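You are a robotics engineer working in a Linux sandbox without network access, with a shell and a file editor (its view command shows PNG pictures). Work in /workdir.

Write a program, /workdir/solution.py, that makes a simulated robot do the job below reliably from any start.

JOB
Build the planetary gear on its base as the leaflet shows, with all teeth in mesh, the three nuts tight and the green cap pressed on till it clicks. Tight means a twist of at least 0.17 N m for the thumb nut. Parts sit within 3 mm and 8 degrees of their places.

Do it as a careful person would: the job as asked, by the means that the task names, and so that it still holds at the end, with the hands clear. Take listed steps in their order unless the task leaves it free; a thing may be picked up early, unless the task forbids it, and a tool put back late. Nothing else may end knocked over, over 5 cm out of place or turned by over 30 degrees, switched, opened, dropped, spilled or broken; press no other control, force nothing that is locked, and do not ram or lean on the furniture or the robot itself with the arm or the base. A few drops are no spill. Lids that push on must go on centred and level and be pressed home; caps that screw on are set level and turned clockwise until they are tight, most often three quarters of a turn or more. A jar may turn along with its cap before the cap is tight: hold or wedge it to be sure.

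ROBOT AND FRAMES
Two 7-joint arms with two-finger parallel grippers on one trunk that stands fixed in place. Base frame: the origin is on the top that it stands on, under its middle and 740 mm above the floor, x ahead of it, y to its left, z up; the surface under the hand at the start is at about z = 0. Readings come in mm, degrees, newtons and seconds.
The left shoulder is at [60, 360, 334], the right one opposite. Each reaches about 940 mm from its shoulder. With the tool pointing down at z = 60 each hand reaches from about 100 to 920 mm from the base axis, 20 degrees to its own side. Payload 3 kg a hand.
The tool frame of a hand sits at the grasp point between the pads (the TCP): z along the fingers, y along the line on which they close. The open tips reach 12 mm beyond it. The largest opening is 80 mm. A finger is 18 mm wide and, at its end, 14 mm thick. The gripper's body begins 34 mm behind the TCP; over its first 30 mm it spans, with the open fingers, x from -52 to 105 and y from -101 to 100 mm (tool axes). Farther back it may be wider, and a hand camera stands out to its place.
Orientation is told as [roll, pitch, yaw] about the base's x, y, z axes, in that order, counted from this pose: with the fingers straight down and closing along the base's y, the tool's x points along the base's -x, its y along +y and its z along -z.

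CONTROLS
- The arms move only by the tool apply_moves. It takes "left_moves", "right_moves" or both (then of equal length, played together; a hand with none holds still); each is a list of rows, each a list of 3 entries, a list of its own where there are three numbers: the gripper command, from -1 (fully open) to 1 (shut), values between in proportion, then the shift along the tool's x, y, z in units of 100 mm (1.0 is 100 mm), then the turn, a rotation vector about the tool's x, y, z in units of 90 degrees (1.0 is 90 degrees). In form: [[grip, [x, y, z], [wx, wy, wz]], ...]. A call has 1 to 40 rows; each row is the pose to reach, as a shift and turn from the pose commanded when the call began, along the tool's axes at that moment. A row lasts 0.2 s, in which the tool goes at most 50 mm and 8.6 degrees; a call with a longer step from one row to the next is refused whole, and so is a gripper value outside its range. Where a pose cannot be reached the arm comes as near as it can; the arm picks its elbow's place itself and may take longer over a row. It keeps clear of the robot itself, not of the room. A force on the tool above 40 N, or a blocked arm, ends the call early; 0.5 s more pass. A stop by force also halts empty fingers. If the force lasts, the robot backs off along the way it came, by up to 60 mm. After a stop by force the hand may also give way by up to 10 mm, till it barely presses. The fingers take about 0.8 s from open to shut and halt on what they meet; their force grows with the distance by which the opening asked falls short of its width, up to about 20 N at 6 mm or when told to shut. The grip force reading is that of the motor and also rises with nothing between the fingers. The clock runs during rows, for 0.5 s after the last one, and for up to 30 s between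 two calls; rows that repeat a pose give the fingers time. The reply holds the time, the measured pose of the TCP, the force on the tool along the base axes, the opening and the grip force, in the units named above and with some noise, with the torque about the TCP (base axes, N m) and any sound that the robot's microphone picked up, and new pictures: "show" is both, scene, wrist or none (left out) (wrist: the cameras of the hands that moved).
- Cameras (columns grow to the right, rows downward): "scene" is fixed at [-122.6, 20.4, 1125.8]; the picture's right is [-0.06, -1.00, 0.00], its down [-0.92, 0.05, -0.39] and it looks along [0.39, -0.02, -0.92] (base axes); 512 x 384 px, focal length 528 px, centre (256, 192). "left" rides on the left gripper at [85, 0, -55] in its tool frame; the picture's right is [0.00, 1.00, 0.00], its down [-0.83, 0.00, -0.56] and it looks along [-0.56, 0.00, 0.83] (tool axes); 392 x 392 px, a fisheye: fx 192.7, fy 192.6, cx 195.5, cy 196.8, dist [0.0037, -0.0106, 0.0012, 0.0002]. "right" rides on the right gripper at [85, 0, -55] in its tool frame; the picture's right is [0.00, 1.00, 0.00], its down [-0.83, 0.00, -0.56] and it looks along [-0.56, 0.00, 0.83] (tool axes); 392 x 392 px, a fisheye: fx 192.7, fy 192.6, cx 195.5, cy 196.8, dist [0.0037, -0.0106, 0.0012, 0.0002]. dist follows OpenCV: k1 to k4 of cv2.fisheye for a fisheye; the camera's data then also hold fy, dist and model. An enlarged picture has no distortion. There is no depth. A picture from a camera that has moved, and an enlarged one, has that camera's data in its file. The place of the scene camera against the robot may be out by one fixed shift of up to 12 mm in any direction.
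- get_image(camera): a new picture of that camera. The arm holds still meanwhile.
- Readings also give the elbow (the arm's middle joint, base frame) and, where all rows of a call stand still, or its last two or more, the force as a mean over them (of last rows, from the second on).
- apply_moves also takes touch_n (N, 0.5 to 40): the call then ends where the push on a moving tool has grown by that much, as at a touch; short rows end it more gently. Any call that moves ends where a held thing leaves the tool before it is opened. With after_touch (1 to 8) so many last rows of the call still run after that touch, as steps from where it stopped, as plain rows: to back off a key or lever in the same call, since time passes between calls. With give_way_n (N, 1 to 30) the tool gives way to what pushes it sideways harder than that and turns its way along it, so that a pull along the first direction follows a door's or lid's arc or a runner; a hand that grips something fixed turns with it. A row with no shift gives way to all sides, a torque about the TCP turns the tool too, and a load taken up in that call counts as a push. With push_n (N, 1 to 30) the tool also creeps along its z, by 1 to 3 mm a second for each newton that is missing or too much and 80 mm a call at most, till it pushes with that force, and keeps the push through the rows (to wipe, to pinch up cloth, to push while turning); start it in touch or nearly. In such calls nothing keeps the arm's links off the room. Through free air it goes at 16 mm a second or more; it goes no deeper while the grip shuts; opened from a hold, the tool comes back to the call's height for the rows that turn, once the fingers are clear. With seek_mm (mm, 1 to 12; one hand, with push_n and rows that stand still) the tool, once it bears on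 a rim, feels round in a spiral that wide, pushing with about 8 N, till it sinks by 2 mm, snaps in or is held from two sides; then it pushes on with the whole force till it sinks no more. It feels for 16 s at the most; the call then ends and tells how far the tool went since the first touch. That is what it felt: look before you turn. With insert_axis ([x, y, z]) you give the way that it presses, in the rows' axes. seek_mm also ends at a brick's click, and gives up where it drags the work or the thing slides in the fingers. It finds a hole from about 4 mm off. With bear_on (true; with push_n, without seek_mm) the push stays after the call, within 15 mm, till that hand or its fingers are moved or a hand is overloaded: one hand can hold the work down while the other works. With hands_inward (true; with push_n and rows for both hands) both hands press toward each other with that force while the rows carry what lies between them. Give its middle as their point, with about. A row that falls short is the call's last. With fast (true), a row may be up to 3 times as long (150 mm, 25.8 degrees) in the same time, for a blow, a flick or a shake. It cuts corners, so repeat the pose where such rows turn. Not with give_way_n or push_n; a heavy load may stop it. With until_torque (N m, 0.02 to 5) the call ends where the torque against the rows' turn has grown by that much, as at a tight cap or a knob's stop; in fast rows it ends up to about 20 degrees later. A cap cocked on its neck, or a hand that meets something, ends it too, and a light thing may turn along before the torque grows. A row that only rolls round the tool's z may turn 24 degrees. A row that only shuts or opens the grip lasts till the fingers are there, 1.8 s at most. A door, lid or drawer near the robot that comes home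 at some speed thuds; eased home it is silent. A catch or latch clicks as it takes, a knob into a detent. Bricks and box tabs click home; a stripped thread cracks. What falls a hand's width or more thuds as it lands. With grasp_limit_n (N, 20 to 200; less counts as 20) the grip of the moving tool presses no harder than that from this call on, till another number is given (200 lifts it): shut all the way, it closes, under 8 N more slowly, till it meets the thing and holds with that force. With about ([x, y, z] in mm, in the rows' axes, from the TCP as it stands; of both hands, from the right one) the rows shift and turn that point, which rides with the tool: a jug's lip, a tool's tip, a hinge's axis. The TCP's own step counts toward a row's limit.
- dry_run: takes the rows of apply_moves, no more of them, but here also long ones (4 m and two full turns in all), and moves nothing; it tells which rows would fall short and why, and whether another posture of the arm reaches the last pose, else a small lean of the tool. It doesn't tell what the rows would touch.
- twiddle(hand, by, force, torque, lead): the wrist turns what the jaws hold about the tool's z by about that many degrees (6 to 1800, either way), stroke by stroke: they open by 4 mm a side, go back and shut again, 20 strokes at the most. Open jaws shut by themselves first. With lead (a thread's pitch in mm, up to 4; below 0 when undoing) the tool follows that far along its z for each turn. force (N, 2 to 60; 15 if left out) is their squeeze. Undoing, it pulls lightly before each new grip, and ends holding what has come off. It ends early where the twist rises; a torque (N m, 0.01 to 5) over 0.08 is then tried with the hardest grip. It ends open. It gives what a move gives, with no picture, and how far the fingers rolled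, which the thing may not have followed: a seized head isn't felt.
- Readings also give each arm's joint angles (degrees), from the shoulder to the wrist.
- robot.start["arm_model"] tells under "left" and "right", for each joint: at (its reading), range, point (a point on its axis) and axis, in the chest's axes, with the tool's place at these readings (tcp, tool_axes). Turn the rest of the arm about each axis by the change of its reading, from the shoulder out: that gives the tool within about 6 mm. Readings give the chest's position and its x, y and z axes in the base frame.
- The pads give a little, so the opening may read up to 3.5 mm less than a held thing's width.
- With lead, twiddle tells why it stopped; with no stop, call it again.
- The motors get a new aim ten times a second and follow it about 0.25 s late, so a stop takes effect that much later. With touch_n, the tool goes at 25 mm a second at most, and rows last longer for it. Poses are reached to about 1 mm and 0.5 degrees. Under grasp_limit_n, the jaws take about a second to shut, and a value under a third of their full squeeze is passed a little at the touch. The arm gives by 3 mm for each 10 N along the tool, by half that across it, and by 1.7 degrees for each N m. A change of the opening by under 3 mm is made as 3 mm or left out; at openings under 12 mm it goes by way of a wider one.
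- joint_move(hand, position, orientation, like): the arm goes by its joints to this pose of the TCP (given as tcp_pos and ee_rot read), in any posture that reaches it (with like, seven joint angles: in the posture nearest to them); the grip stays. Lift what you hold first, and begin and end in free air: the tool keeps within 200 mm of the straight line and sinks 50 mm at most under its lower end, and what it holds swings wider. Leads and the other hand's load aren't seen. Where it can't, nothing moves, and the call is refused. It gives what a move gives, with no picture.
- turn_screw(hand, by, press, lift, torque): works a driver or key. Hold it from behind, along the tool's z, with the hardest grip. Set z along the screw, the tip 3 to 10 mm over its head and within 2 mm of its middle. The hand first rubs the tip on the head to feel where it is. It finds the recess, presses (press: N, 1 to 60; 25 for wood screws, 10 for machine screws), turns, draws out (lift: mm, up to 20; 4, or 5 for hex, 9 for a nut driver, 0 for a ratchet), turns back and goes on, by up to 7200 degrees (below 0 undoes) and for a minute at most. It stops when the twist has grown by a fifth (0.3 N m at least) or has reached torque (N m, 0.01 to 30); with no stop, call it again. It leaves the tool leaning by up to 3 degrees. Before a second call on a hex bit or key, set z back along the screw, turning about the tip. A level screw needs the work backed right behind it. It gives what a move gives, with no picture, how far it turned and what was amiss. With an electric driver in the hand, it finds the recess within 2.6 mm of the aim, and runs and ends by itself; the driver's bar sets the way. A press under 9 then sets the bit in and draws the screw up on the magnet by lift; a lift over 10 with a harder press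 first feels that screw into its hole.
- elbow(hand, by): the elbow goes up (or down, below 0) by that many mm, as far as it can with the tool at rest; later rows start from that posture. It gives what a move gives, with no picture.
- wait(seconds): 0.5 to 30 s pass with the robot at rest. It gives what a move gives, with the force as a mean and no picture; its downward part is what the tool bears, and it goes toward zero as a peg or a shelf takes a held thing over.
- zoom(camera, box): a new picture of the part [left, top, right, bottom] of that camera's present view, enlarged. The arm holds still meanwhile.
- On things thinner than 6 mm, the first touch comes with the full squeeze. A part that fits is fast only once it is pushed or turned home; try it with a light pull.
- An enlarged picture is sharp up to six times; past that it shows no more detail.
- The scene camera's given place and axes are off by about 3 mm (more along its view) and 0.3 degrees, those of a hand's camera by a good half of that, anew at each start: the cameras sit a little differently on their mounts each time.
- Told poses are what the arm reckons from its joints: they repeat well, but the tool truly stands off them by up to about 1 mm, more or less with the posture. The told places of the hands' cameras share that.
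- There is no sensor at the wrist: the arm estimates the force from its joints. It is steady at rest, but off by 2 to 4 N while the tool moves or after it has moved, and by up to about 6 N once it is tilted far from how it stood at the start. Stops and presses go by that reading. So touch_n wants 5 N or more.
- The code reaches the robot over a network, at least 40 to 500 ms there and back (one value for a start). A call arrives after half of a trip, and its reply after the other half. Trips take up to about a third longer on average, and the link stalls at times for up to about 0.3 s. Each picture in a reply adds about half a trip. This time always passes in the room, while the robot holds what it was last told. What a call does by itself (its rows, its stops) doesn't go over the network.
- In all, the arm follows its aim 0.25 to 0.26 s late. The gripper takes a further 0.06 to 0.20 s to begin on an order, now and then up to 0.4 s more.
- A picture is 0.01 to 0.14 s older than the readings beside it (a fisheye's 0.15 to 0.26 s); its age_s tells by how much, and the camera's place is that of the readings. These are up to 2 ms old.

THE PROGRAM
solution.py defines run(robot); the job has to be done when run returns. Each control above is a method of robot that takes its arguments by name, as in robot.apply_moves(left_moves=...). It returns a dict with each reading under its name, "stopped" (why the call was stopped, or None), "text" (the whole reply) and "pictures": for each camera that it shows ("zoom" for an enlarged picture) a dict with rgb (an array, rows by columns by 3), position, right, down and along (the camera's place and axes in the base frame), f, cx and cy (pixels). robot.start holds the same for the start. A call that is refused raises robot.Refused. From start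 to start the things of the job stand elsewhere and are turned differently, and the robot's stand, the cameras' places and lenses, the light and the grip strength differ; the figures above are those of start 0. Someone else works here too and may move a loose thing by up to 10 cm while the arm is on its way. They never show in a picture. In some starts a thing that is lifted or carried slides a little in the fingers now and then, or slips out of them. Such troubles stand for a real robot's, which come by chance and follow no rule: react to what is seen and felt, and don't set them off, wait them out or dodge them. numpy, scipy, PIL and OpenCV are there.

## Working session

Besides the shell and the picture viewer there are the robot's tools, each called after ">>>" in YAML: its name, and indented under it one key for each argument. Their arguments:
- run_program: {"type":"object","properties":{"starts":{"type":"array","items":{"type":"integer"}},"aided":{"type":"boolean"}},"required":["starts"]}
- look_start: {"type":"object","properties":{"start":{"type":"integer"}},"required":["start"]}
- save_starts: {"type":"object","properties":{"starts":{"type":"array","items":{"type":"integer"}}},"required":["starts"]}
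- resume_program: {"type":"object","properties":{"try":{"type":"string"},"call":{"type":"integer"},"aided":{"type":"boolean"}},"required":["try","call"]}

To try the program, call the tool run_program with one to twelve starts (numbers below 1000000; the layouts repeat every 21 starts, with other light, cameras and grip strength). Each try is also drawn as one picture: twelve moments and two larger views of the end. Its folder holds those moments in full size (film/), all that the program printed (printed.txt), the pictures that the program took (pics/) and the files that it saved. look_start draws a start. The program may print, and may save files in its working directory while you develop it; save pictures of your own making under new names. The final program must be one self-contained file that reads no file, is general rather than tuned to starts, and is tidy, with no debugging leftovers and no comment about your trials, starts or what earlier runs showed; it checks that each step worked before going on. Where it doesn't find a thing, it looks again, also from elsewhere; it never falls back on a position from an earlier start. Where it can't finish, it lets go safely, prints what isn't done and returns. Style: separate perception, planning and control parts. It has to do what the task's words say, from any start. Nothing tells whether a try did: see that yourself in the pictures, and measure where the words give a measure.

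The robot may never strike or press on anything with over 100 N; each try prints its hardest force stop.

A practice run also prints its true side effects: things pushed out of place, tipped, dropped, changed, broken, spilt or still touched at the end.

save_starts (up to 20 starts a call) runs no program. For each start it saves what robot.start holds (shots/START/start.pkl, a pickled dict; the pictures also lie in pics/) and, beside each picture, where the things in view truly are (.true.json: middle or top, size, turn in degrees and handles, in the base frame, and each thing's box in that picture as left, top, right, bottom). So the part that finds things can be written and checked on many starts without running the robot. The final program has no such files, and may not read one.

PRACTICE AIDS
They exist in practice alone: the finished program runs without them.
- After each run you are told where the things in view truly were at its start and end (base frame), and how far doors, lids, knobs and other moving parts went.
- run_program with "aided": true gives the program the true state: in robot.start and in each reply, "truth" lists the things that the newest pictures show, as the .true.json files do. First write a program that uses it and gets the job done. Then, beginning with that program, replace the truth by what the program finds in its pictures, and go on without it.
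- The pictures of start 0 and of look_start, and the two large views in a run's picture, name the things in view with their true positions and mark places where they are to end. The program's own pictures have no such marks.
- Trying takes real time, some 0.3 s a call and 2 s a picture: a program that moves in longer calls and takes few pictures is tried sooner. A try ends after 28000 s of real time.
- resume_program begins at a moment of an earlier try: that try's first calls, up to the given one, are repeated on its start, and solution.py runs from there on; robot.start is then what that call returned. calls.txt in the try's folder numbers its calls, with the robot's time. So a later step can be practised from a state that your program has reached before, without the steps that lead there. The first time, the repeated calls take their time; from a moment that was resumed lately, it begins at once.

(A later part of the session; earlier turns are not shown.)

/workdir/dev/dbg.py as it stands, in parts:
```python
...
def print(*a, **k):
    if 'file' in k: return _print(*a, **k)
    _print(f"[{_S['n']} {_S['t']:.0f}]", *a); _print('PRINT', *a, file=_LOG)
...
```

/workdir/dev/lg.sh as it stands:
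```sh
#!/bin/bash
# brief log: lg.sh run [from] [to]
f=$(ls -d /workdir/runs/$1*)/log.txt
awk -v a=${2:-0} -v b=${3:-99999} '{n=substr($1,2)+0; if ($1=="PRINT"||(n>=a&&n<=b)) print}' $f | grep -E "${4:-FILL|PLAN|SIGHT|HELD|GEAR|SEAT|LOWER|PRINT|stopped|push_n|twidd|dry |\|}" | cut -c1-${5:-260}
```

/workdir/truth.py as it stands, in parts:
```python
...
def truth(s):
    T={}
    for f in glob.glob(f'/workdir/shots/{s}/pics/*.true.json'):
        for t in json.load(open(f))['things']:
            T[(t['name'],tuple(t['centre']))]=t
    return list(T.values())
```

```bash
cd /workdir; cat dev/p1b_parts.py dev/p3_find.py
```

```text
def thrice(make):
    return [make(angle) for angle in (0, 120, 240)]


# Every part stands on z = 0 of its own frame, with a tooth, arm, lug or flat on its x axis.
PIN_CIRCLE, POST_CIRCLE = 36.0, 74.0
PLATE_TOP, POST_TOP, STAGE_HEIGHT = 12.0, 88.0, 25.0
BASE_FEET = 2.0
GEAR = [Prism(circle(14.5, count=48), 0.0, 10.0),
        Prism(toothed([(13.5, 2.0), (17.5, 2.3), (20.35, 1.03)], 12), 1.2, 8.8),
        Prism(toothed([(13.5, 1.2), (19.9, 0.3)], 12), 0.2, 9.8, seen=False)]


def carrier_outline():
    corner = [(39 + 6 * math.sin(a), -2 - 6 * math.cos(a)) for a in np.linspace(0, np.pi / 2, 5)]
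    hub = [polar(14.1, angle)[:2] for angle in np.linspace(34.6, 85.4, 6)]
    return repeated(corner + [(x, -y) for x, y in corner[::-1]] + hub, 3)


def lug(angle, height):
    centre = polar(POST_CIRCLE, angle)
    return Prism(circle(9.5, centre), 0.0, height, [circle(3.55, centre)], 0.5)


def post(angle):
    centre = polar(POST_CIRCLE, angle)
    return [Prism(circle(2.92, centre), PLATE_TOP, 70.5), Prism(circle(3.1, centre), 70.5, POST_TOP, bevel=1.0)]


SHAPES = {
    "base": Shape([Prism(rectangle(-80.1, 98.1, -89.9, 89.9), 0.0, PLATE_TOP, bevel=1.0),
                   Prism(circle(7.4), PLATE_TOP, 25.8, bevel=1.0)] + sum(thrice(post), [])
                  + [Prism(circle(5.0, (x, y), 16), PLATE_TOP, 14.1) for x in (-68.3, 86.2) for y in (-78, 78)], 2.0),
    "bush": Shape([Prism(circle(14.0), 0.0, 9.0, [circle(7.8)], 0.6)]),
    "carrier": Shape([Prism(carrier_outline(), 0.0, 5.0, [hexagon(15.5)])]
                     + thrice(lambda a: Prism(circle(4.0, polar(PIN_CIRCLE, a)), 5.0, 22.0, bevel=2.0))),
    "ring": Shape([Prism(circle(66.05, count=144), 15.0, 25.0, [circle(57.2, count=144)]),
                   Prism(circle(60.0), 16.0, 23.8, [toothed([(52.0, 3.15), (58.0, 1.3)], 36) @ about_z(5)[:2, :2].T])]
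                  + thrice(lambda a: lug(a, 25.0)), 2.5),
    "planet": Shape(GEAR + [Prism(circle(9.0), 10.0, 18.0, [circle(4.3)], 0.6)]),
    "sun": Shape(GEAR + [Prism(circle(12.0), 10.0, 19.8, bevel=0.6), Prism(hexagon(15.0), 19.8, 24.9, bevel=0.4)]),
    "bridge": Shape([Prism(circle(22.0), 10.2, 15.0, [circle(14.2)])]
                    + thrice(lambda a: Prism(rectangle(17, 68, -8.05, 8.05) @ about_z(a)[:2, :2].T, 10.2, 15.0))
                    + thrice(lambda a: lug(a, 15.0)), 2.0),
    "nut": Shape([Prism(circle(12.25), 4.0, 13.2, [circle(3.45)], 0.5), Prism(circle(7.5), 0.0, 4.0, [circle(3.45)])]),
    "wheel": Shape([Prism(circle(25.85), 16.0, 28.0, [circle(7.65)], 0.5), Prism(circle(13.8), 0.0, 16.0)]),
    "cap": Shape([Prism(circle(10.8), 8.0, 16.0, bevel=0.8), Prism(circle(7.1), 0.0, 8.0)]),
}
LEAFLET = Shape([Prism(rectangle(0, 302, -211, 211), -3.0, 0.0, seen=False)])
LEAFLET_LEAN = Pose(rotation([0, -60, 0]), [0, 0, 4])
COLUMN = Shape([Prism(circle(80.0, count=32), 0.0, 330.0, seen=False)])
COUNT = {"bush": 1, "carrier": 2, "ring": 2, "planet": 6, "sun": 2, "bridge": 1, "nut": 3, "wheel": 1, "cap": 1}
PERIOD = {"carrier": 120, "ring": 120, "bridge": 120, "planet": 30, "sun": 60, "wheel": 20}    # others are round


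class Part(Body):
    def __init__(self, kind, pose):
        super().__init__(SHAPES[kind], pose)
        self.kind = kind


# The hand, in its tool frame (z along the fingers).
TIP = 12.0
DOWN = np.diag([-1.0, 1.0, -1.0])


def hand_boxes(opening):
    """Boxes (x0, x1, y0, y1, lowest z) that enclose the hand; each runs on up to the wrist."""
    half = opening / 2
    boxes = [(-20, 20, -102, 102, -34), (-52, -26, -17, 17, -38), (70, 106, -12, 12, -44),
             (20, 72, -5, 5, -66), (-55, 55, -55, 55, -98)]
    for side in (-1, 1):
        boxes += [(-9, 9, *sorted((side * half, side * (half + 14.5))), TIP),
                  (-12, 12, *sorted((side * half, side * (half + 27))), -8)]
    return np.array(boxes, float)


def finger_body(tool, opening):
    """The fingers and the palm, as things that block the hand camera's view."""
    half = opening / 2
    prisms = [Prism(rectangle(-20, 20, -102, 102), -60, -32, seen=False)]
    for side in (-1, 1):
        prisms += [Prism(rectangle(-10, 10, *sorted((side * (half - 0.7), side * (half + 15)))), -10, TIP, seen=False),
                   Prism(rectangle(-13, 13, *sorted((side * (half + 1), side * (half + 28)))), -32, -3, seen=False)]
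    return Body(Shape(prisms), tool)


class PadOutline:
    """The edges of the wide open pads that the hand camera sees, as (y, z) ends in the plane x = 9."""

    SEGMENTS = [((49.3, 8.0), (49.3, -3.5)), ((48.0, -6.3), (41.0, -12.5)),
                ((41.5, 9.7), (48.0, 9.7)), ((34.5, -14.3), (38.0, -14.3))]
    prisms = ()

    def edges(self, eye):
        points, tangents = [], []
        for (first, last), side in itertools.product(self.SEGMENTS, (-1, 1)):
            first, last = (np.array([9.0, side * y, z]) for y, z in (first, last))
            count = round(norm(last - first) / 0.7)
            points.append(np.linspace(first, last, count))
            tangents.append(np.tile((last - first) / norm(last - first), (count, 1)))
        return np.array([np.vstack(points), np.vstack(tangents), np.vstack(points)])


# =============================================================================
# Perception: finding things on the table
# =============================================================================

PAINT = {    # hue from, hue to, least saturation, relative to the grey of the table
    "ring": (195, 250, 0.22), "bridge": (10, 30, 0.55), "planet": (31, 58, 0.42), "sun": (-18, 11, 0.42),
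    "cap": (95, 175, 0.28), "nut": (33, 58, 0.4), "bush": (12, 34, 0.3)}
SEARCH_ORDER = ("ring", "bridge", "wheel", "planet", "sun", "cap", "nut", "bush", "carrier")
LEAST_SCORE = {"planet": 0.78, "carrier": 0.3}
TABLE_HALF_WIDTH = 595.0


def level_grid(span, step):
    return grid(step, [span, 0, 0], [0, span, 0])


class Overhead(View):
    """A hand camera's picture, redrawn as if the camera looked straight down at the table."""

    CELL = 2.0

    def __init__(self, view, blockers):
        eye = view.pose.p
        reach = 1.35 * eye[2]
        xs = np.arange(max(60, eye[0] - reach), min(700, eye[0] + reach), self.CELL)
        ys = np.arange(eye[1] - reach, eye[1] + reach, self.CELL)
        self.floor = np.stack(np.broadcast_arrays(xs[:, None], ys, 0.0), -1)
        pixels = view.project(self.floor).astype(np.float32)
        picture = {"rgb": cv2.remap(view.rgb, pixels[..., 0], pixels[..., 1], cv2.INTER_CUBIC),
                   "f": eye[2] / self.CELL, "cx": (eye[1] - ys[0]) / self.CELL + 0.5,
                   "cy": (eye[0] - xs[0]) / self.CELL + 0.5}
        super().__init__(picture, Pose([[0, 1, 0], [1, 0, 0], [0, 0, -1]], eye))
        self.valid = view.shows(pixels)
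        self.slant = np.linalg.norm(self.floor - eye, axis=-1) / eye[2]
        for body in blockers:
            self.leave_out(body)
        smooth = cv2.GaussianBlur(self.rgb.astype(np.float32), (0, 0), 0.8)
        grey = np.median(smooth[self.valid & (self.slant < 1.12)], axis=0)
        self.hue, self.saturation, self.value = cv2.split(cv2.cvtColor(smooth / grey, cv2.COLOR_RGB2HSV))

    def leave_out(self, body, margin=3):
        """Marks what a known body covers, and margin (cells) around it, as not to be searched."""
        hidden = body.hides(self.floor.reshape(-1, 3), self.pose.p).reshape(self.valid.shape)
        self.valid &= cv2.dilate(hidden.astype(np.uint8), np.ones((2 * margin + 1,) * 2, np.uint8)) == 0

    def painted(self, kind):
        """Where the picture has the kind's colour; the wheel and the leaflet are white."""
        if kind not in PAINT:
            return (self.value > 1.35) & (self.saturation < 0.25)
        first, last, least = PAINT[kind]
        return ((self.hue - first) % 360 < last - first) & (self.saturation > least) & (self.value > 0.4)

    def by_colour(self, kind):
        """The patch of the kind's colour that is most like its footprint: (score, part)."""
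        shape = SHAPES[kind]
        span = np.arange(-math.ceil(shape.radius / self.CELL) - 5, math.ceil(shape.radius / self.CELL) + 6)
        xy = np.stack(np.meshgrid(span, span), -1) * self.CELL * (1 - shape.height / self.pose.p[2])
        share = np.mean([shape.covers(xy @ about_z(angle)[:2, :2]) for angle in range(0, 120, 7)], axis=0)
        painted = self.painted(kind).astype(np.float32)
        match = (cv2.filter2D(painted * self.valid, -1, share / (share ** 2).sum())
                 - cv2.filter2D(painted, -1, (share == 0) / (share == 0).sum())) / self.slant ** 0.5
        cell = np.unravel_index(match.argmax(), match.shape)
        middle = self.floor[cell] + (self.pose.p - self.floor[cell]) * 0.7 * shape.height / self.pose.p[2]
        return float(match[cell]), Part(kind, Pose.upright(middle * [1, 1, 0]))

    def by_outline(self, kind, turns):
        """The place where the kind's edges fall best on the picture's: (score, part)."""
        places = self.floor[::2, ::2][(self.valid & (self.slant < 1.45))[::2, ::2]]
        if not len(places):
            return 0.0, None
        part = Part(kind, Pose.upright(places[np.linalg.norm(places - self.pose.p, axis=1).argmin()]))
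        search(self, [part], [], places - part.pose.p, turns, 2.5, points=160, everywhere=True)
        return self.settle(part, 4.0, turns_about(UPRIGHT, 6, 2)), part

    def settle(self, part, span, turns):
        return search(self, [part], [], level_grid(span, 1.0), turns, 0.0, everywhere=True)


def find_base(overheads):
    score, base = max((top.by_outline("base", turns_about(UPRIGHT, 12, 3)) for top in overheads),
                      key=lambda found: found[0])
    return Part("base", base.pose.raised(BASE_FEET)) if score > 0.3 else None


def find_leaflet(overheads):
    """The leaflet's white board: bright just inside its foot and sides, and not just outside."""
    foot = [(0, y, 0) for y in range(-200, 201, 20)]
    sides = [(x, y, 0) for x in range(10, 130, 15) for y in (-211, 211)]
    inward = np.array([(6, 0, 0)] * len(foot) + [(0, -6 * np.sign(y), 0) for _, y, _ in sides])
    border = np.array(foot + sides)
    places = np.array(list(itertools.product(np.arange(400, 640, 4.0), np.arange(-360, 360, 5.0), [0.0])))
    best = (0.0, None)
    for yaw in np.arange(-15, 15.1, 1.5):
        pose = Pose.upright(np.zeros(3), yaw) @ LEAFLET_LEAN
        scores = np.zeros(len(places))
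        for top, sign in itertools.product(overheads, (1, -1)):
            pixels = top.project(places[:, None] + pose.apply(border + sign * inward))
            scores += sign * sample(np.pad((top.painted("leaflet") & top.valid)[1:-1, 1:-1], 1), pixels).mean(1)
        if scores.max() > best[0]:
            best = (scores.max(), Body(LEAFLET, pose.shifted(places[scores.argmax()])))
    return best[1] if best[0] > 0.3 else None


def find_parts(overheads, base, known, wanted):
    """Up to wanted[kind] parts of each kind that lie around the base, other than the known bodies."""
    parts, overheads = [], [copy.copy(top) for top in overheads]
    for top in overheads:
        top.valid = top.valid & (np.abs(top.floor[..., 1] - base.pose.p[1]) < TABLE_HALF_WIDTH)
        for body in known:
            top.leave_out(body, 4)
    for kind in SEARCH_ORDER:
        turns = turns_about(UPRIGHT, PERIOD.get(kind, 0) / 2, 5)
        if kind == "carrier":
            for top in overheads:
                top.leave_out(base, 1)
        for _ in range(wanted[kind]):
            sightings = [(*(top.by_outline(kind, turns[::2]) if kind == "carrier" else top.by_colour(kind)), top)
                         for top in overheads]
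            score, part, top = max(sightings, key=lambda found: found[0])
            if score < LEAST_SCORE.get(kind, 0.45):
                break
            if kind != "carrier":
                top.settle(part, 10.0 if kind == "bridge" else 4.0, turns)
            parts.append(part)
            for top in overheads:
                top.leave_out(part)
    return parts


# =============================================================================
# Perception: close looks
# =============================================================================

SUN_HEXAGON = Shape(SHAPES["sun"].prisms[-1:], 0.8)


def tell_hexagon(view, sun, others):
    """A sun's teeth repeat twice as often as the flats of its hexagon: picks the turn that fits those."""
    top = Body(SUN_HEXAGON, sun.pose)
    search(view, [top], others, level_grid(0.3, 0.3), [np.eye(3), rotation(30 * sun.pose.R[:, 2])], 0.0)
    sun.pose = Pose(top.pose.R, sun.pose.p)


def tell_facets(view, wheel):
    """Turns the wheel's model so that one of the 18 faint ridges on its rim lies on its x axis."""
    angles = np.radians(np.arange(0, 360, 2.0))
    outward = np.c_[np.cos(angles), np.sin(angles), 0 * angles] @ wheel.pose.R.T
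    rim = wheel.pose.raised(wheel.shape.height - 0.5).p + wheel.shape.radius * outward
    pixels, normals = view.trace(rim, np.cross(UPRIGHT, outward))
    gain = ((view.project(rim + outward) - pixels) * normals).sum(1)
    offsets, strength = edge_offsets(view, pixels, normals, 0.6 * view.scale(wheel.pose.p))
    usable = (((view.pose.p - rim) * outward).sum(1) < 0) & (strength > view.faint)
    wave = (np.clip(offsets / gain, -0.4, 0.4) * np.exp(18j * angles))[usable].sum()
    wheel.pose = wheel.pose.turned(np.angle(wave, deg=True) / 18)


def locate_loose(view, part, others):
    """Fits a part that lies flat, near where it is thought to be. Returns its support, 0 to 1."""
    turns = {"planet": (15, 3), "sun": (15, 3), "carrier": (15, 3), "ring": (8, 1), "bridge": (8, 1)}
    search(view, [part], others, level_grid(12.0, 1.0), turns_about(UPRIGHT, *turns.get(part.kind, (0, 1))), 0.6)
    turn = 3.0 if part.kind in turns else 0.0
    height = part.pose.p[2]
    support = refine(view, [Freedom([part], [2, 2, 0.5, 0.1, 0.1, turn], part.pose)], others)[part]
    part.pose = Pose.upright([*part.pose.p[:2], height], part.pose.yaw)
    if part.kind == "sun":
        tell_hexagon(view, part, others)
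    if part.kind == "wheel":
        tell_facets(view, part)
    return support


def locate_gear(view, base, built, others, doubt=2.5):
    """Fits the base with what is built on it; doubt (mm) tells how far off it may be. Returns the supports."""
    bodies = [base] + list(built)
    search(view, bodies, others, level_grid(doubt, 0.7), turns_about(UPRIGHT, 2.0 * (doubt > 4), 1.0), 0.4)
    whole = Freedom(bodies, [1.5, 1.5, 0.5, 0.1, 0.1, 0.6], base.pose.raised(40))
    each = [Freedom([part], play_of(part.kind), part.pose) for part in built]
    return refine(view, [whole] + each, others)


def play_of(kind):
    """How far a part in the gear may have shifted and turned since it was last seen."""
    turn = {"ring": 0.2, "bridge": 0.2, "carrier": 1.0, "planet": 2.0, "sun": 2.0}.get(kind, 0.0)
    return [0.3, 0.3, 0.1, 0.1, 0.1, turn]


def locate_held(view, part, tool, others):
    """Fits the part in the fingers. Returns its support, and whether it has slid or swung in them."""
    expected = part.pose
    twist = {"planet": 9, "sun": 3, "carrier": 4, "ring": 3, "bridge": 2}.get(part.kind, 0)
    twists = turns_about(UPRIGHT, twist, max(twist / 3, 0.1))
    sag = 1.0 if part.shape.radius > 40 else 0.15
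    along, across, down = tool.R.T

    search(view, [part], others, grid(0.5, 1.5 * down, 0.5 * across), twists, 0.3)
    firm = refine(view, [Freedom([part], [0.4, 0.3, 0.7, sag, sag, twist], tool)], others)[part]
    still, part.pose = part.pose, expected
    swings = [swing @ turn for swing in turns_about(across, 18, 3) for turn in twists[::3]]
    search(view, [part], others, grid(1.0, 10 * along, 8 * down, 1.0 * across), swings, 0.6)
    free = refine(view, [Freedom([part], [3.0, 0.5, 3.0, 1.5, 3.0, twist], tool)], others)[part]

    far = part.pose.apart(expected)[0] > 3.0 or part.pose.tilt - still.tilt > 2.5
    if free > firm + (0.0 if far else 0.12):
        return free, True
    part.pose = still
    return firm, False
```

```bash
cd /workdir; cat dev/p1_geom.py dev/p2_view.py
```

```text
# =============================================================================
# Geometry
# =============================================================================

UPRIGHT = np.array([0.0, 0.0, 1.0])


def rotation(vector):
    return Rotation.from_rotvec(vector, degrees=True).as_matrix()


def about_z(angle):
    return rotation([0.0, 0.0, angle])


def polar(radius, angle):
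    return radius * np.array([math.cos(math.radians(angle)), math.sin(math.radians(angle)), 0.0])


def bearing(vector):
    return math.degrees(math.atan2(vector[1], vector[0]))


def wrap(angle, period=360.0):
    return (angle + period / 2) % period - period / 2


def norm(vector):
    return float(np.linalg.norm(vector))


class Pose:
    """A rigid placement: rotation matrix R and position p."""

    def __init__(self, R, p):
        self.R, self.p = np.array(R, float), np.array(p, float)

    @staticmethod
    def upright(p, yaw=0.0):
        return Pose(about_z(yaw), p)

    def __matmul__(self, other):
        return Pose(self.R @ other.R, self.R @ other.p + self.p)

    def inverse(self):
        return Pose(self.R.T, -self.R.T @ self.p)

    def apply(self, points):
        return np.asarray(points, float) @ self.R.T + self.p

    def toward(self, other, share):
        """The pose that share of the way to the other."""
        turn = Rotation.from_matrix(other.R @ self.R.T).as_rotvec(degrees=True)
        return Pose(rotation(turn * share) @ self.R, self.p + (other.p - self.p) * share)

    def apart(self, other):
        """Distance and angle to the other pose."""
        return norm(other.p - self.p), math.degrees(Rotation.from_matrix(other.R @ self.R.T).magnitude())

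    def shifted(self, shift):
        return Pose(self.R, self.p + shift)

    def raised(self, height):
        return self.shifted([0.0, 0.0, height])

    def turned(self, angle, centre=None):
        """Turned about the vertical through centre (default: its own position)."""
        centre = self.p if centre is None else centre
        return Pose(about_z(angle) @ self.R, centre + about_z(angle) @ (self.p - centre))

    @property
    def yaw(self):
        return math.degrees(math.atan2(self.R[1, 0] - self.R[0, 1], self.R[0, 0] + self.R[1, 1]))

    @property
    def tilt(self):
        return math.degrees(math.acos(np.clip(self.R[2, 2], -1, 1)))


def circle(radius, centre=(0.0, 0.0), count=None):
    count = count or 4 * max(6, round(radius * 1.1))
    angles = np.arange(count) * 2 * np.pi / count
    return np.stack([np.cos(angles), np.sin(angles)], 1) * radius + np.asarray(centre)[:2]


def repeated(points, count):
    """The points, then their copies turned about the origin."""
    return np.vstack([np.asarray(points, float) @ about_z(360 * k / count)[:2, :2].T for k in range(count)])


def hexagon(across_flats):
    return repeated([[across_flats / 2, across_flats / math.sqrt(12)]], 6)


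def rectangle(x0, x1, y0, y1):
    return np.array([[x0, y0], [x1, y0], [x1, y1], [x0, y1]], float)


def toothed(flank, count):
    """Gear outline with a tooth on the x axis; flank lists (radius, half width) from root to tip."""
    return repeated([(r, -w) for r, w in flank] + [(r, w) for r, w in flank[::-1]], count)


class Prism:
    """Upright prism from z0 to z1 with bevelled rims; the outline and the holes run counter-clockwise."""

    CELL = 0.2

    def __init__(self, outline, z0, z1, holes=(), bevel=0.0, seen=True):
        self.loops = [outline] + [hole[::-1] for hole in holes]
        self.z0, self.z1, self.bevel, self.seen = z0, z1, bevel, seen
        self.corner = outline.min(0) - 2 * self.CELL
        self.mask = np.zeros(np.ceil(np.ptp(outline, axis=0) / self.CELL).astype(int)[::-1] + 5, np.uint8)
        cv2.fillPoly(self.mask, [np.round((loop - self.corner) / self.CELL * 16).astype(np.int32)
                                 for loop in self.loops], 1, shift=4)
        self.middle = (outline.min(0) + outline.max(0)) / 2
        self.reach = np.linalg.norm(outline - self.middle, axis=1).max()

    def covers(self, xy):
        cell = np.round((xy - self.corner) / self.CELL).astype(int)
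        rows, columns = self.mask.shape
        return self.mask[np.clip(cell[..., 1], 0, rows - 1), np.clip(cell[..., 0], 0, columns - 1)] > 0

    def contains(self, points):
        return self.covers(points[:, :2]) & (points[:, 2] > self.z0) & (points[:, 2] < self.z1)

    def hides(self, points, eye):
        """Which of the points this prism hides from the eye."""
        rays = eye - points
        rise = np.where(np.abs(rays[:, 2]) < 1e-6, 1e-6, rays[:, 2])
        ends = np.sort(np.clip((np.array([[self.z0], [self.z1]]) - points[:, 2]) / rise, 0, 1), axis=0)
        first, last = (points[:, :2] + rays[:, :2] * end[:, None] for end in ends)
        lengths = np.linalg.norm(last - first, axis=1)
        near = (ends[1] > ends[0]) & (np.linalg.norm((first + last) / 2 - self.middle, axis=1)
                                      < self.reach + lengths / 2)
        hidden = np.zeros(len(points), bool)
        if near.any():
            steps = np.linspace(0, 1, int(np.clip(lengths[near].max() / 0.8, 3, 60)))[:, None, None]
            hidden[near] = self.covers(first[near] + (last - first)[near] * steps).any(0)
        return hidden


class Shape:
    """A solid made of prisms, with sample points along its edges."""

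    GAP = 0.45

    def __init__(self, prisms, spacing=1.5):
        self.prisms, self.spacing = prisms, spacing
        rims = [self._rim(prism, loop, top) for prism in prisms if prism.seen
                for loop in prism.loops for top in (True, False)]
        self.rims = np.concatenate(rims, axis=1) if rims else np.zeros((5, 0, 3))
        self.radius = max(np.linalg.norm(prism.loops[0], axis=1).max() for prism in prisms)
        self.height = max(prism.z1 for prism in prisms)

    def contains(self, points):
        return np.any([prism.contains(points) for prism in self.prisms], axis=0)

    def covers(self, xy):
        return np.any([prism.covers(xy) for prism in self.prisms], axis=0)

    @cached_property
    def surface(self):
        """Points on the solid's tops and sides, for keeping the hand off it."""
        points = []
        for prism in self.prisms:
            step = min(max(4.0, prism.reach / 12), 12.0)
            span = np.arange(-prism.reach, prism.reach, step)
            top = np.stack(np.meshgrid(span, span), -1).reshape(-1, 2) + prism.middle
            rim = np.vstack([np.linspace(a, b, math.ceil(norm(b - a) / step), endpoint=False)
                             for loop in prism.loops for a, b in zip(loop, np.roll(loop, -1, axis=0))])
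            layers = [(top[prism.covers(top)], prism.z1)] + [(rim, z) for z in np.arange(prism.z1, prism.z0, -15)]
            points += [np.c_[xy, np.full(len(xy), z)] for xy, z in layers]
        return np.vstack(points)

    def _rim(self, prism, loop, top):
        """Along one level edge: points, tangents, probes (points just outside), and the bevel's
        depth along the normals of the wall and of the flat."""
        sides = np.roll(loop, -1, axis=0) - loop
        lengths = np.linalg.norm(sides, axis=1)
        counts = np.maximum(np.round(lengths / self.spacing), 1).astype(int)
        side = np.repeat(np.arange(len(loop)), counts)
        along = np.concatenate([(np.arange(n) + 0.5) / n for n in counts])[:, None]
        points = np.c_[loop[side] + sides[side] * along, np.full(len(side), prism.z1 if top else prism.z0)]
        tangents = np.c_[sides[side] / lengths[side, None], np.zeros(len(side))]
        wall, flat = np.cross(tangents, UPRIGHT), np.tile(UPRIGHT if top else -UPRIGHT, (len(side), 1))
        beside, across, beyond = (self.contains(points + self.GAP * step) for step in (wall - flat, wall + flat, flat - wall))
        real = ~beside & (across == beyond) & ~(across & top)
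        bevel = prism.bevel * ~across[:, None]
        return np.array([points, tangents, points + self.GAP * (wall + UPRIGHT), bevel * wall, bevel * flat])[:, real]

    def _rims_from(self, eye):
        """A bevelled rim shows as the bevel's outer edge; where it faces the eye it is vague, and counts less."""
        points, tangents, probes, wall, flat = self.rims
        sees_wall, sees_flat, sees_bevel = (((eye - points) * normal).sum(1) > 0 for normal in (wall, flat, wall + flat))
        vague = sees_wall & sees_flat
        share = np.where(vague, 0.5, sees_flat == sees_bevel)[:, None]
        rims = np.array([points - share * flat - (1 - share) * wall, tangents, probes])
        return rims[:, ~vague | (np.arange(len(vague)) % 4 == 0)]

    def edges(self, eye):
        """The rims, and the upright edges that are outlines as seen from the eye."""
        found = [self._rims_from(eye)]
        for prism in self.prisms:
            for loop in prism.loops if prism.seen and prism.z1 - prism.z0 > 2 * self.spacing else ():
                sides = np.roll(loop, -1, axis=0) - loop
                normals = sides[:, ::-1] * [1, -1] / np.linalg.norm(sides, axis=1)[:, None]
                facing = ((eye[:2] - loop) * normals).sum(1) > 0
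                before = np.roll(normals, 1, axis=0)
                turning = (facing != np.roll(facing, 1)) & ((before * sides).sum(1) < 0)
                outward = (normals + before)[turning]
                outward *= self.GAP / np.linalg.norm(outward, axis=1)[:, None]
                heights = np.arange(prism.z0 + self.spacing, prism.z1 - self.spacing / 2, self.spacing)
                points = np.c_[np.tile(loop[turning], (len(heights), 1)), np.repeat(heights, turning.sum())]
                probes = points + np.c_[np.tile(outward, (len(heights), 1)), np.zeros(len(points))]
                upright = np.array([points, np.tile([0.0, 0.0, 1.0], (len(points), 1)), probes])
                found.append(upright[:, ~self.contains(probes)])
        return np.concatenate(found, axis=1)


class Body:
    """A shape at a pose."""

    def __init__(self, shape, pose):
        self.shape, self.pose = shape, pose

    def hides(self, points, eye):
        inverse = self.pose.inverse()
        points, eye = inverse.apply(points), inverse.apply(eye)
        hidden = np.zeros(len(points), bool)
        for prism in self.shape.prisms:
            hidden |= prism.hides(points, eye)
        return hidden

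    @property
    def surface(self):
        return self.pose.apply(self.shape.surface)


# =============================================================================
# Perception: pictures and model fitting
# =============================================================================

def sample(image, pixels):
    cells = np.clip(np.round(pixels), 0, np.array(image.shape[1::-1]) - 1).astype(int)
    return image[cells[..., 1], cells[..., 0]]


class View:
    """A picture with its camera: pose (columns: right, down, along) and lens."""

    BINS = 12
    FISHEYE_RIM = 1.05
    OPPONENTS = np.array([[0.33, 0.33, 0.33], [0.7, -0.7, 0.0], [0.35, 0.35, -0.7]], np.float32)

    def __init__(self, picture, pose):
        self.rgb, self.pose = picture["rgb"], pose
        self.focal = np.array([picture["f"], picture.get("fy", picture["f"])])
        self.centre = np.array([picture["cx"], picture["cy"]]) - 0.5
        self.distortion = picture["dist"] if picture.get("model") == "fisheye" else None
        self.valid = np.ones(self.rgb.shape[:2], bool)
        if self.distortion is not None:
            rows, columns = np.indices(self.valid.shape)
            self.valid = np.hypot(columns - self.centre[0], rows - self.centre[1]) < self.FISHEYE_RIM * self.focal[0]

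    def project(self, points):
        local = (np.asarray(points, float) - self.pose.p) @ self.pose.R
        if self.distortion is None:
            return self.centre + self.focal * local[..., :2] / np.maximum(local[..., 2:], 1e-3)
        radius = np.maximum(np.linalg.norm(local[..., :2], axis=-1, keepdims=True), 1e-9)
        angle = np.arctan2(radius, local[..., 2:])
        bent = angle * (1 + sum(k * angle ** (2 * n + 2) for n, k in enumerate(self.distortion)))
        return self.centre + self.focal * local[..., :2] * bent / radius

    def shows(self, pixels, margin=3):
        size = np.array(self.rgb.shape[1::-1])
        return ((pixels >= margin) & (pixels <= size - 1 - margin)).all(-1) & sample(self.valid, pixels)

    def scale(self, point):
        """Pixels per mm around a point."""
        pixels = self.project(point + np.vstack([np.zeros(3), np.eye(3)]))
        return norm(pixels[1:] - pixels[0]) / math.sqrt(2)

    @cached_property
    def gradients(self):
        image = cv2.GaussianBlur(np.sqrt(self.rgb.astype(np.float32) + 25) @ self.OPPONENTS.T, (0, 0), 0.9)
        return [cv2.Scharr(image, cv2.CV_32F, *order, scale=25 / 32) for order in ((1, 0), (0, 1))]

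    @cached_property
    def faint(self):
        """Edge strength that just stands out from the picture's grain."""
        gx, gy = self.gradients
        strength = np.sqrt((gx ** 2 + gy ** 2).sum(-1))
        return 1.0 + 2.5 * float(np.percentile(strength[self.valid], 30))

    def edge_maps(self, slack):
        """For each direction, how surely such an edge lies within slack pixels (0 to 1)."""
        gx, gy = self.gradients
        total = (gx ** 2 + gy ** 2).sum(-1) + 1e-6
        maps = []
        for angle in np.arange(self.BINS) * np.pi / self.BINS:
            across = ((gx * math.cos(angle) + gy * math.sin(angle)) ** 2).sum(-1)
            strength = np.sqrt(across) * (across / total) ** 3
            sure = strength / (strength + 2 * self.faint)
            if slack > 0.7:
                size = 2 * round(slack) + 1
                sure = (sure + cv2.dilate(sure, cv2.getStructuringElement(cv2.MORPH_ELLIPSE, (size, size)))) / 2
            maps.append(np.pad((sure * self.valid)[1:-1, 1:-1], 1))
        return np.array(maps)

    def edge_strength(self, pixels, normals):
        """Strength of the picture's edges across the normals, at pixels (rows) x (columns) x 2."""
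        grid = pixels.astype(np.float32)
        gx, gy = (cv2.remap(g, grid[..., 0], grid[..., 1], cv2.INTER_CUBIC) for g in self.gradients)
        across = ((gx * normals[:, None, :1] + gy * normals[:, None, 1:]) ** 2).sum(-1)
        return np.sqrt(across) * across / ((gx ** 2 + gy ** 2).sum(-1) + 1e-6)

    def trace(self, points, tangents):
        """Pixels of edge points, and the edges' normals in the picture."""
        pixels = self.project(points)
        along = self.project(points + 0.1 * tangents) - pixels
        return pixels, along[:, ::-1] * [1, -1] / np.maximum(np.linalg.norm(along, axis=1), 1e-9)[:, None]


def visible_edges(view, body, others=(), everywhere=False):
    """Points and tangents, in the body's frame, of the edges that the view shows (or would, were it wider)."""
    eye = view.pose.p
    points, tangents, probes = body.shape.edges(body.pose.inverse().apply(eye))
    probes = body.pose.apply(probes)
    rays = (probes - eye) / np.linalg.norm(probes - eye, axis=1)[:, None]
    seen = np.abs((rays * (tangents @ body.pose.R.T)).sum(1)) < 0.993
    if not everywhere:
        seen &= view.shows(view.project(probes))
    for blocker in [body] + [other for other in others if other is not body]:
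        seen[seen] = ~blocker.hides(probes[seen], eye)
    return points[seen], tangents[seen]


def edge_offsets(view, pixels, normals, reach):
    """For each pixel, the offset along its normal to the likeliest edge, and that edge's strength."""
    offsets = np.arange(-math.ceil(2 * reach) - 1, math.ceil(2 * reach) + 2) / 2
    strength = view.edge_strength(pixels[:, None] + normals[:, None] * offsets[:, None], normals)
    before, middle, after = strength[:, :-2], strength[:, 1:-1], strength[:, 2:]
    merit = np.sqrt(middle) * ((middle >= before) & (middle > after)) * np.exp(-(offsets[1:-1] / reach) ** 2)
    best = np.arange(len(pixels)), merit.argmax(1)
    fraction = (before - after)[best] / np.minimum(2 * (before - 2 * middle + after)[best], -1e-6)
    return offsets[1:-1][best[1]] + np.clip(fraction, -0.5, 0.5) / 2, middle[best] * (merit[best] > 0)


def search(view, bodies, others, shifts, turns, slack, points=500, everywhere=False):
    """Moves the bodies together by that turn (about the first one) and shift at which their edges
    fall best on the picture's. slack (mm) is how far an edge may be off. Returns the score, 0 to 1."""
    starts = [body.pose for body in bodies]
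    centre = starts[0].p
    maps = view.edge_maps(slack * view.scale(centre))
    best = (0.0, starts)
    for turn in turns:
        poses = [Pose(turn @ start.R, centre + turn @ (start.p - centre)) for start in starts]
        for body, pose in zip(bodies, poses):
            body.pose = pose
        edges = [visible_edges(view, body, list(bodies) + list(others), everywhere) for body in bodies]
        spots = np.vstack([pose.apply(p) for pose, (p, _) in zip(poses, edges)])
        tangents = np.vstack([t @ pose.R.T for pose, (_, t) in zip(poses, edges)])
        if len(spots) < 12:
            continue
        every = slice(None, None, 1 + len(spots) // points)
        pixels, normals = view.trace(spots[every], tangents[every])
        bins = np.round(np.arctan2(normals[:, 1], normals[:, 0]) / np.pi * view.BINS).astype(int) % view.BINS
        slopes = np.stack([view.project(spots[every] + step) - pixels for step in np.eye(3)], 1)
        scores = sum(sample(maps[b], pixel + shifts @ slope) for b, pixel, slope in zip(bins, pixels, slopes)) / len(bins)
        if scores.max() > best[0]:
            best = (float(scores.max()), [pose.shifted(shifts[scores.argmax()]) for pose in poses])
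    for body, pose in zip(bodies, best[1]):
        body.pose = pose
    return best[0]


def grid(step, *spans):
    """Shifts on a grid; each span is a vector, covered in both directions."""
    axes = [np.outer(np.linspace(-1, 1, 2 * math.ceil(norm(span) / step) + 1), span) for span in spans]
    return np.array([sum(parts) for parts in itertools.product(*axes)])


def turns_about(axis, span, step):
    return [rotation(np.asarray(axis) * angle) for angle in np.arange(-span, span + step / 2, step)]


class Freedom:
    """A small motion that some bodies may have made together, away from where they are expected.
    spread: standard deviations of the shifts along and the turns about the frame's axes."""

    def __init__(self, bodies, spread, frame):
        self.bodies, self.frame = bodies, frame
        self.spread = np.maximum(np.array(spread, float), 1e-3)
        self.amount = np.zeros(6)

    def slopes(self, points):
        """Motion of the points for each unit of the six amounts."""
        axes = self.frame.R.T[:, None]
        return np.concatenate([np.broadcast_to(axes, (3, len(points), 3)),
                               np.cross(axes, points - self.frame.p) * np.pi / 180])

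    def advance(self, step):
        self.amount += step
        motion = self.frame @ Pose(rotation(step[3:]), step[:3]) @ self.frame.inverse()
        for body in self.bodies:
            body.pose = motion @ body.pose
        self.frame = self.frame.shifted(self.frame.R @ step[:3])


def refine(view, freedoms, others=(), reaches=(1.6, 1.2, 0.9, 0.7, 0.5, 0.5, 0.5)):
    """Fits the bodies of the freedoms to the picture's edges, looking within reaches (mm) of them.
    Returns, for each body, the share of its visible edges that the picture bears out."""
    bodies = list({id(body): body for freedom in freedoms for body in freedom.bodies}.values())
    prior = np.concatenate([freedom.spread ** -2 for freedom in freedoms])
    support = {}
    for stage, reach in enumerate(reaches):
        if stage % 3 == 0:
            edges = [visible_edges(view, body, bodies + list(others)) for body in bodies]
        matrix = np.diag(prior)
        pull = -prior * np.concatenate([freedom.amount for freedom in freedoms])
        for body, (points, tangents) in zip(bodies, edges):
            support[body] = 0.0
            if len(points) < 8:
                continue
            points = body.pose.apply(points)
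            pixels, normals = view.trace(points, tangents @ body.pose.R.T)
            scale = view.scale(points.mean(0))
            window = max(reach * scale, 1.0 + reach)
            offsets, strength = edge_offsets(view, pixels, normals, window)
            noise = max(0.3, 0.1 * scale) * math.sqrt(max(1.0, len(points) / 80))
            weights = (np.clip(strength / view.faint - 0.5, 0, 3) / 3
                       / (1 + (offsets / (0.6 * window)) ** 2) ** 2 / noise ** 2)
            gain = np.stack([((view.project(points + 0.1 * step) - pixels) * normals).sum(1) * 10
                             for step in np.eye(3)], 1)
            slopes = np.concatenate([(freedom.slopes(points) * gain).sum(-1) * (body in freedom.bodies)
                                     for freedom in freedoms])
            matrix += slopes * weights @ slopes.T
            pull += slopes @ (weights * offsets)
            support[body] = float(np.mean((strength > view.faint) & (np.abs(offsets) < max(0.9, 0.4 * scale))))
        for freedom, step in zip(freedoms, np.linalg.solve(matrix, pull).reshape(-1, 6)):
            freedom.advance(step)
    return support
```

```bash
cd /workdir; dev/lg.sh 012_start9 60 231 "FILL|SEAT|LOWER|HELD|\|" 250 | grep -v "^PRINT" | tail -50; dev/lg.sh 013_start9 231 330 "FILL|SEAT|LOWER|HELD|\|" 250 | head -40
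```

```text
[68 110]        bush 0.72 (0.6,-0.3) 0.0 | carrier 1 0.84 (0.3,-0.5) -0.2
[71 117]    HELD ring 0.75  shift [ 1.65 -0.35  0.02] turn [ 0.03 -0.15 -1.22]
[71 117] SEAT [290.6   31.23  42.1 ] [-0.06  0.05 -6.3 ]
[75 126] LOWER short 0.0 off [-0.1   0.17  0.  ]
[79 131]        bush 0.76 (0.1,-0.5) -0.0 | carrier 1 0.77 (0.2,-0.6) -0.4 | ring 1 0.74 (-0.2,-0.4) -0.1
[79 131] === FILL ['planet 1a', 'planet 1b', 'planet 1c']
[95 156]    HELD planet 0.91  shift [ 1.06  0.06 -0.43] turn [-0.06  0.07  0.13]
[95 156]        bush 0.86 (0.3,0.2) 0.0 | carrier 1 0.92 (0.4,-0.5) -0.4 | ring 1 0.84 (-0.2,-0.3) -0.2
[95 156] SEAT [313.95 119.71  53.19] [ -0.06   0.03 -34.72]
[98 161] LOWER short 13.51 off [ 0.15  0.09 13.51]
[101 163]    HELD planet 0.92  shift [ 1.02  0.07 -0.37] turn [-0.05  0.15  0.38]
[101 163]        bush 0.85 (0.6,0.5) 0.0 | carrier 1 0.92 (0.4,-0.2) -1.6 | ring 1 0.83 (-0.0,0.0) 0.2
[101 163] SEAT [314.6  119.53  53.04] [ -0.05  -0.05 -33.61]
[105 169] LOWER short 0.56 off [-0.5   0.17  0.56]
[109 174]        bush 0.88 (1.6,-0.6) -0.0 | carrier 1 0.70 (-0.3,-0.5) -2.6 | ring 1 0.69 (0.2,0.1) -0.3 | p1a 0.76 (0.8,-1.1) 0.8
[109 174] === FILL ['planet 1b', 'planet 1c']
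[125 203] === FILL ['planet 1b', 'planet 1c']
[139 220]    HELD planet 0.95  shift [ 0.22  0.02 -0.53] turn [-0.03 -0.16  0.1 ]
[139 220]        bush 0.78 (1.0,-0.6) -0.0 | carrier 1 0.92 (0.0,-0.4) -2.3 | ring 1 0.76 (0.8,-0.1) -0.3 | p1a 0.88 (0.7,-1.1) 0.9
[139 220] SEAT [313.01  57.69  52.38] [ -0.13   0.06 157.65]
[143 226] LOWER short 0.92 off [0.39 0.11 0.92]
[147 232]        bush 0.69 (0.3,-0.6) -0.0 | carrier 1 0.89 (0.4,-0.1) -2.2 | ring 1 0.72 (0.4,-0.1) -0.3 | p1a 0.72 (1.1,-0.8) 1.7 | p1c 0.80 (-0.8,-0.6) 2.4
[147 232] === FILL ['planet 1b']
[164 262] === FILL ['planet 1b']
[178 278]    HELD planet 0.89  shift [ 0.38  0.09 -0.37] turn [-0.1  -0.05 -0.03]
[178 278]        bush 0.89 (0.3,-0.2) -0.0 | carrier 1 0.91 (0.3,-0.3) -2.4 | ring 1 0.71 (0.2,-0.1) -0.3 | p1a 0.78 (1.6,-0.5) 1.6 | p1c 0.89 (-0.6,-0.6) 2.5
[178 278] SEAT [259.26  90.18  52.57] [ 0.2   0.25 37.8 ]
[182 284] LOWER short 0.63 off [0.24 0.22 0.63]
[186 290]        bush 0.70 (0.5,0.4) 0.0 | carrier 1 0.79 (0.5,-0.5) -1.6 | ring 1 0.67 (0.3,-0.4) -0.4 | p1a 0.79 (1.3,-1.2) 1.4 | p1c 0.72 (-1.0,-1.1) 2.5 | p1b 0.81 (0.5,1.1) 2.8
[186 290] === FILL ['sun 1']
[200 306]    HELD sun 0.82  shift [0.18 0.21 0.08] turn [-0.07 -0.01 -0.12]
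[200 306]        bush 0.73 (0.3,-0.2) -0.0 | carrier 1 0.87 (0.3,-0.8) -1.4 | ring 1 0.77 (0.3,-0.2) -0.4 | p1a 0.89 (1.0,-1.5) 1.9 | p1c 0.85 (-0.8,-1.2) 3.1 | p1b 0.94 (0.4,0.7) 3.2
[200 306] SEAT [294.78  89.69  61.84] [ -0.27   0.01 -33.84]
[204 313] LOWER short 0.56 off [ 0.72 -0.39  0.56]
[208 318]        carrier 1 0.66 (0.1,-0.9) -2.7 | ring 1 0.63 (0.3,-0.8) -0.2 | p1a 0.80 (1.0,-1.3) 1.1 | p1c 0.69 (-0.4,-1.3) 1.4 | p1b 0.82 (0.3,-0.1) 1.5 | sun 1 0.73 (0.8,-1.0) -3.7
[208 318] === FILL ['carrier 2']
[222 334]    HELD carrier 0.72  shift [ 0.51  0.19 -1.02] turn [-0.39 -0.81 -0.11]
[222 334]        bush 0.88 (0.7,-0.5) 0.0 | carrier 1 0.50 (0.1,-0.4) -1.5 | ring 1 0.70 (0.3,-0.9) -0.3 | p1a 0.77 (1.1,-1.3) 1.4 | p1c 0.60 (-0.3,-1.7) 1.8 | p1b 0.81 (0.3,0.1) 1.4 | sun 1 0.75 (1.0,-1.2) -3.7
[222 334] SEAT [288.59 104.86  71.21] [ -0.59   0.81 -63.9 ]
[225 340] LOWER short 0.19 off [0.21 0.44 0.19]
[229 344]        carrier 1 0.63 (0.2,-0.4) -1.2 | ring 1 0.59 (0.3,-0.9) -0.3 | p1a 0.74 (1.3,-1.3) 2.3 | p1c 0.58 (-0.5,-1.4) 0.1 | p1b 0.73 (0.2,-0.0) 1.4 | sun 1 0.62 (1.1,-1.5) -3.6 | carrier 2 0.74 (1.2,-1.1) -4.2
[229 344] === FILL ['ring 2']
[244 372]    HELD ring 0.72  shift [-0.04 -0.26 -0.17] turn [-0.07 -0.32  0.37]
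[244 372]        ring 1 0.67 (0.4,-0.8) -0.4 | p1a 0.41 (0.9,-0.3) 1.6 | p1c 0.75 (-0.3,-1.6) 1.2 | sun 1 0.33 (1.3,-1.3) -2.2 | carrier 2 0.65 (1.2,-0.9) -4.0
[244 372] SEAT [348.9   65.61  67.25] [-0.27  0.32 65.63]
[248 380] LOWER short 0.15 off [0.2  0.29 0.15]
[252 385]        carrier 1 0.50 (-0.4,-0.5) -1.3 | ring 1 0.60 (-0.1,-0.3) -0.3 | p1a 0.72 (0.9,-0.8) 2.4 | p1c 0.71 (-0.8,-0.9) 0.3 | p1b 0.70 (0.0,0.3) 1.2 | sun 1 0.57 (1.0,-0.9) -4.4 | carrier 2 0.79 (0.9,-0.6) -4.0 | ring 2 0.73 (0.5,0.4) -0.0
[252 385] === FILL ['planet 2a', 'planet 2b', 'planet 2c']
[266 408] === FILL ['planet 2a', 'planet 2b', 'planet 2c']
[280 423]    HELD planet 0.93  shift [ 0.27 -0.11 -0.34] turn [ 0.07 -0.09  0.11]
[280 423]        bush 0.93 (0.5,-0.5) 0.0 | carrier 1 0.86 (-0.1,-0.6) -2.0 | ring 1 0.92 (-0.2,-0.4) -0.4 | p1a 0.74 (1.2,-0.8) 2.5 | p1c 0.86 (-0.7,-0.9) 0.5 | p1b 1.00 (0.1,0.2) 1.6 | sun 1 0.83 (1.1,-0.5) -4.0 | carrier 2 0.88 (0.9,-0.6) -4.4 | r
[280 423] SEAT [311.6   56.72  79.11] [ 0.07 -0.01 62.27]
[284 429] LOWER short 2.49 off [0.4  0.28 2.49]
[288 434]        carrier 1 0.58 (-0.1,-0.6) -0.8 | ring 1 0.62 (0.2,-0.2) -0.2 | p1a 0.66 (1.1,-0.7) 2.4 | p1c 0.73 (-0.3,-0.9) -0.2 | p1b 0.72 (0.3,0.3) 1.2 | sun 1 0.55 (1.3,-0.2) -4.1 | carrier 2 0.79 (1.1,-0.2) -5.1 | ring 2 0.72 (0.5,-0.9) 0.1 |
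[288 434] === FILL ['planet 2a', 'planet 2b']
[302 456] === FILL ['planet 2a', 'planet 2b']
[316 472]    HELD planet 0.93  shift [ 0.56 -0.   -0.49] turn [-0.06  0.03 -0.29]
[316 472]        ring 1 0.73 (0.1,0.2) -0.1 | p1a 0.88 (1.2,-0.2) 2.4 | sun 1 1.00 (1.3,0.7) -6.1 | carrier 2 0.96 (1.1,0.2) -5.3 | ring 2 0.76 (0.4,-0.4) 0.1
[316 472] SEAT [317.36 119.71  78.71] [-0.06  0.07 63.01]
[320 478] LOWER short 0.19 off [-0.56  0.39  0.19]
[324 482]        carrier 1 0.62 (-0.4,-0.4) -0.8 | ring 1 0.60 (0.3,-0.3) -0.1 | p1a 0.61 (1.1,-0.7) 2.7 | p1c 0.66 (-0.3,-1.1) -0.5 | p1b 0.65 (0.4,0.2) 1.4 | sun 1 0.53 (1.5,-0.0) -4.5 | carrier 2 0.77 (1.2,-0.2) -4.4 | ring 2 0.70 (1.1,-0.4) 0.1 |
[324 482] === FILL ['planet 2b']
```

```bash
cd /workdir; cat truth.py | head -30; python3 - <<'E'
import pickle, json, glob
d=pickle.load(open('shots/0/start.pkl','rb'))
print([k for k in d])
for s in ('left','right'):
    m=d['arm_model'][s]; print(s, {k:v for k,v in m.items()})
for s in range(20):
    t=json.load(open(glob.glob(f'shots/{s}/pics/*scene.true.json')[0]))
    t=t if isinstance(t,list) else t.get('things',t)
    b=[x for x in t if 'base' in x.get('name','')]
    print(s,b[0] if b else None)
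E
grep TEXT runs/014_start9/log.txt | head -1 | cut -c600-1800
```

```text
import json,glob,pickle
def truth(s):
    T={}
    for f in glob.glob(f'/workdir/shots/{s}/pics/*.true.json'):
        for t in json.load(open(f))['things']:
            T[(t['name'],tuple(t['centre']))]=t
    return list(T.values())
['stopped', 'text', 'time', 'left_tcp_pos', 'left_ee_rot', 'left_ft_force', 'left_torque', 'left_opening', 'left_grip_force', 'left_joint angles', 'left_elbow', 'right_tcp_pos', 'right_ee_rot', 'right_ft_force', 'right_torque', 'right_opening', 'right_grip_force', 'right_joint angles', 'right_elbow', 'chest position', 'chest axes', 'pictures', 'arm_model']
left {'at': [0.03, -12.42, 4.35, 135.56, 1.11, 56.8, 3.65], 'range': [[-164.0, 164.0], [-99.0, 99.0], [-164.0, 164.0], [6.0, 174.0], [-164.0, 164.0], [-33.0, 179.0], [-209.0, 119.0]], 'point': [[60.0, 360.0, 0.0], [60.0, 360.0, 0.0], [-8.0, 360.0, 308.6], [72.4, 353.7, 326.3], [438.1, 328.7, 185.3], [438.1, 328.7, 185.3], [526.0, 323.0, 78.3]], 'axis': [[0.0, 0.0, -1.0], [0.0006, 1.0, 0.0], [0.2151, -0.0001, -0.9766], [0.0746, 0.9971, 0.0163], [-0.8353, 0.0536, 0.5471], [0.064, 0.998, 0.0], [-0.0006, 0.0, 1.0]], 'slides': [False, False, False, False, False, False, False], 'tcp': [526.0, 323.0, -21.7], 'tool_axes': [[-1.0, 0.0004, -0.0006], [0.0004, 1.0, 0.0], [0.0006, 0.0, -1.0]]}
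right {'at': [20.51, -0.02, 4.61, 124.23, 0.01, 55.8, 25.13], 'range': [[-164.0, 164.0], [-99.0, 99.0], [-164.0, 164.0], [6.0, 174.0], [-164.0, 164.0], [-33.0, 179.0], [-209.0, 119.0]], 'point': [[60.0, -360.0, 0.0], [60.0, -360.0, 0.0], [59.9, -360.0, 316.0], [134.6, -325.0, 316.1], [464.1, -170.5, 168.4], [464.1, -170.5, 168.4], [543.8, -133.2, 61.4]], 'axis': [[0.0, 0.0, 1.0], [-0.3503, 0.9366, 0.0], [-0.0003, -0.0001, 1.0], [-0.4245, 0.9054, 0.0], [0.7488, 0.3511, -0.5622], [-0.4244, 0.9055, 0.0001], [-0.0002, 0.0, -1.0]], 'slides': [False, False, False, False, False, False, False], 'tcp': [543.8, -133.1, -38.6], 'tool_axes': [[-1.0, 0.0002, 0.0002], [0.0002, 1.0, 0.0], [-0.0002, 0.0, -1.0]]}
0 None
1 None
2 None
3 None
4 None
5 None
6 None
7 None
8 None
9 None
10 None
11 None
12 None
13 None
14 None
15 None
16 None
17 None
18 None
19 None
 -0.1, 334.0] / chest axes: [[1.0, 0.0, 0.0], [0.0, 1.0, 0.0], [0.0, 0.0, 1.0]] / fingers rolled: 720.0 / strokes: 5 ['stopped', 'text', 'time', 'left_tcp_pos', 'left_ee_rot', 'left_ft_force', 'left_mean force', 'left_torque', 'left_opening', 'left_grip_force', 'left_joint angles', 'left_elbow', 'right_tcp_pos', 'right_ee_rot', 'right_ft_force', 'right_mean force', 'right_torque', 'right_opening', 'right_grip_force', 'right_joint angles', 'right_elbow', 'chest position', 'chest axes', 'fingers rolled', 'strokes', 'pictures']
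```

```bash
cd /workdir; python3 - <<'E'
from truth import truth
for s in range(20):
    T=truth(s)
    if s==0: print([t['name'] for t in T]); print(T[0])
    b=[t for t in T if any(k in t['name'] for k in ('plate','base','stand'))]
    print(s,[(t['name'],t['centre'],t.get('turn')) for t in b])
E
grep -n "joints allow" runs/014_start9/log.txt | head -3 | cut -c1-200; grep -o "joints allow[^/]*" runs/014_start9/log.txt | head; ls; ls runs/014_start9/film
```

```text
['bronze bush', 'planet carrier', 'ring gear', 'planet gear', 'planet gear', 'planet gear', 'sun gear', 'planet carrier', 'ring gear', 'planet gear', 'planet gear', 'planet gear', 'sun gear', 'top bridge', 'white handwheel', 'thumb nut']
{'name': 'bronze bush', 'centre': [520.0, 245.0, 5.0], 'size': [28.0, 28.0, 9.0], 'yaw': -76.0, 'tilt': 0, 'foot_top_z': [0.0, 9.0], 'box': [148, 116, 164, 132]}
0 []
1 []
2 []
3 []
4 []
5 []
6 []
7 []
8 []
9 []
10 []
11 []
12 []
13 []
14 []
15 []
16 []
17 []
18 []
19 []
369:left joints allow a turn about the tool's z of: [210.0, -110.0]
joints allow a turn about the tool's z of: [210.0, -110.0]
dev
dev_bak1
pics
runs
shots
solution.py
start0
truth.py
00_344s.png
01_404s.png
02_450s.png
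03_528s.png
04_617s.png
05_770s.png
06_877s.png
07_1070s.png
08_1305s.png
09_1632s.png
10_1814s.png
11_2053s.png
```

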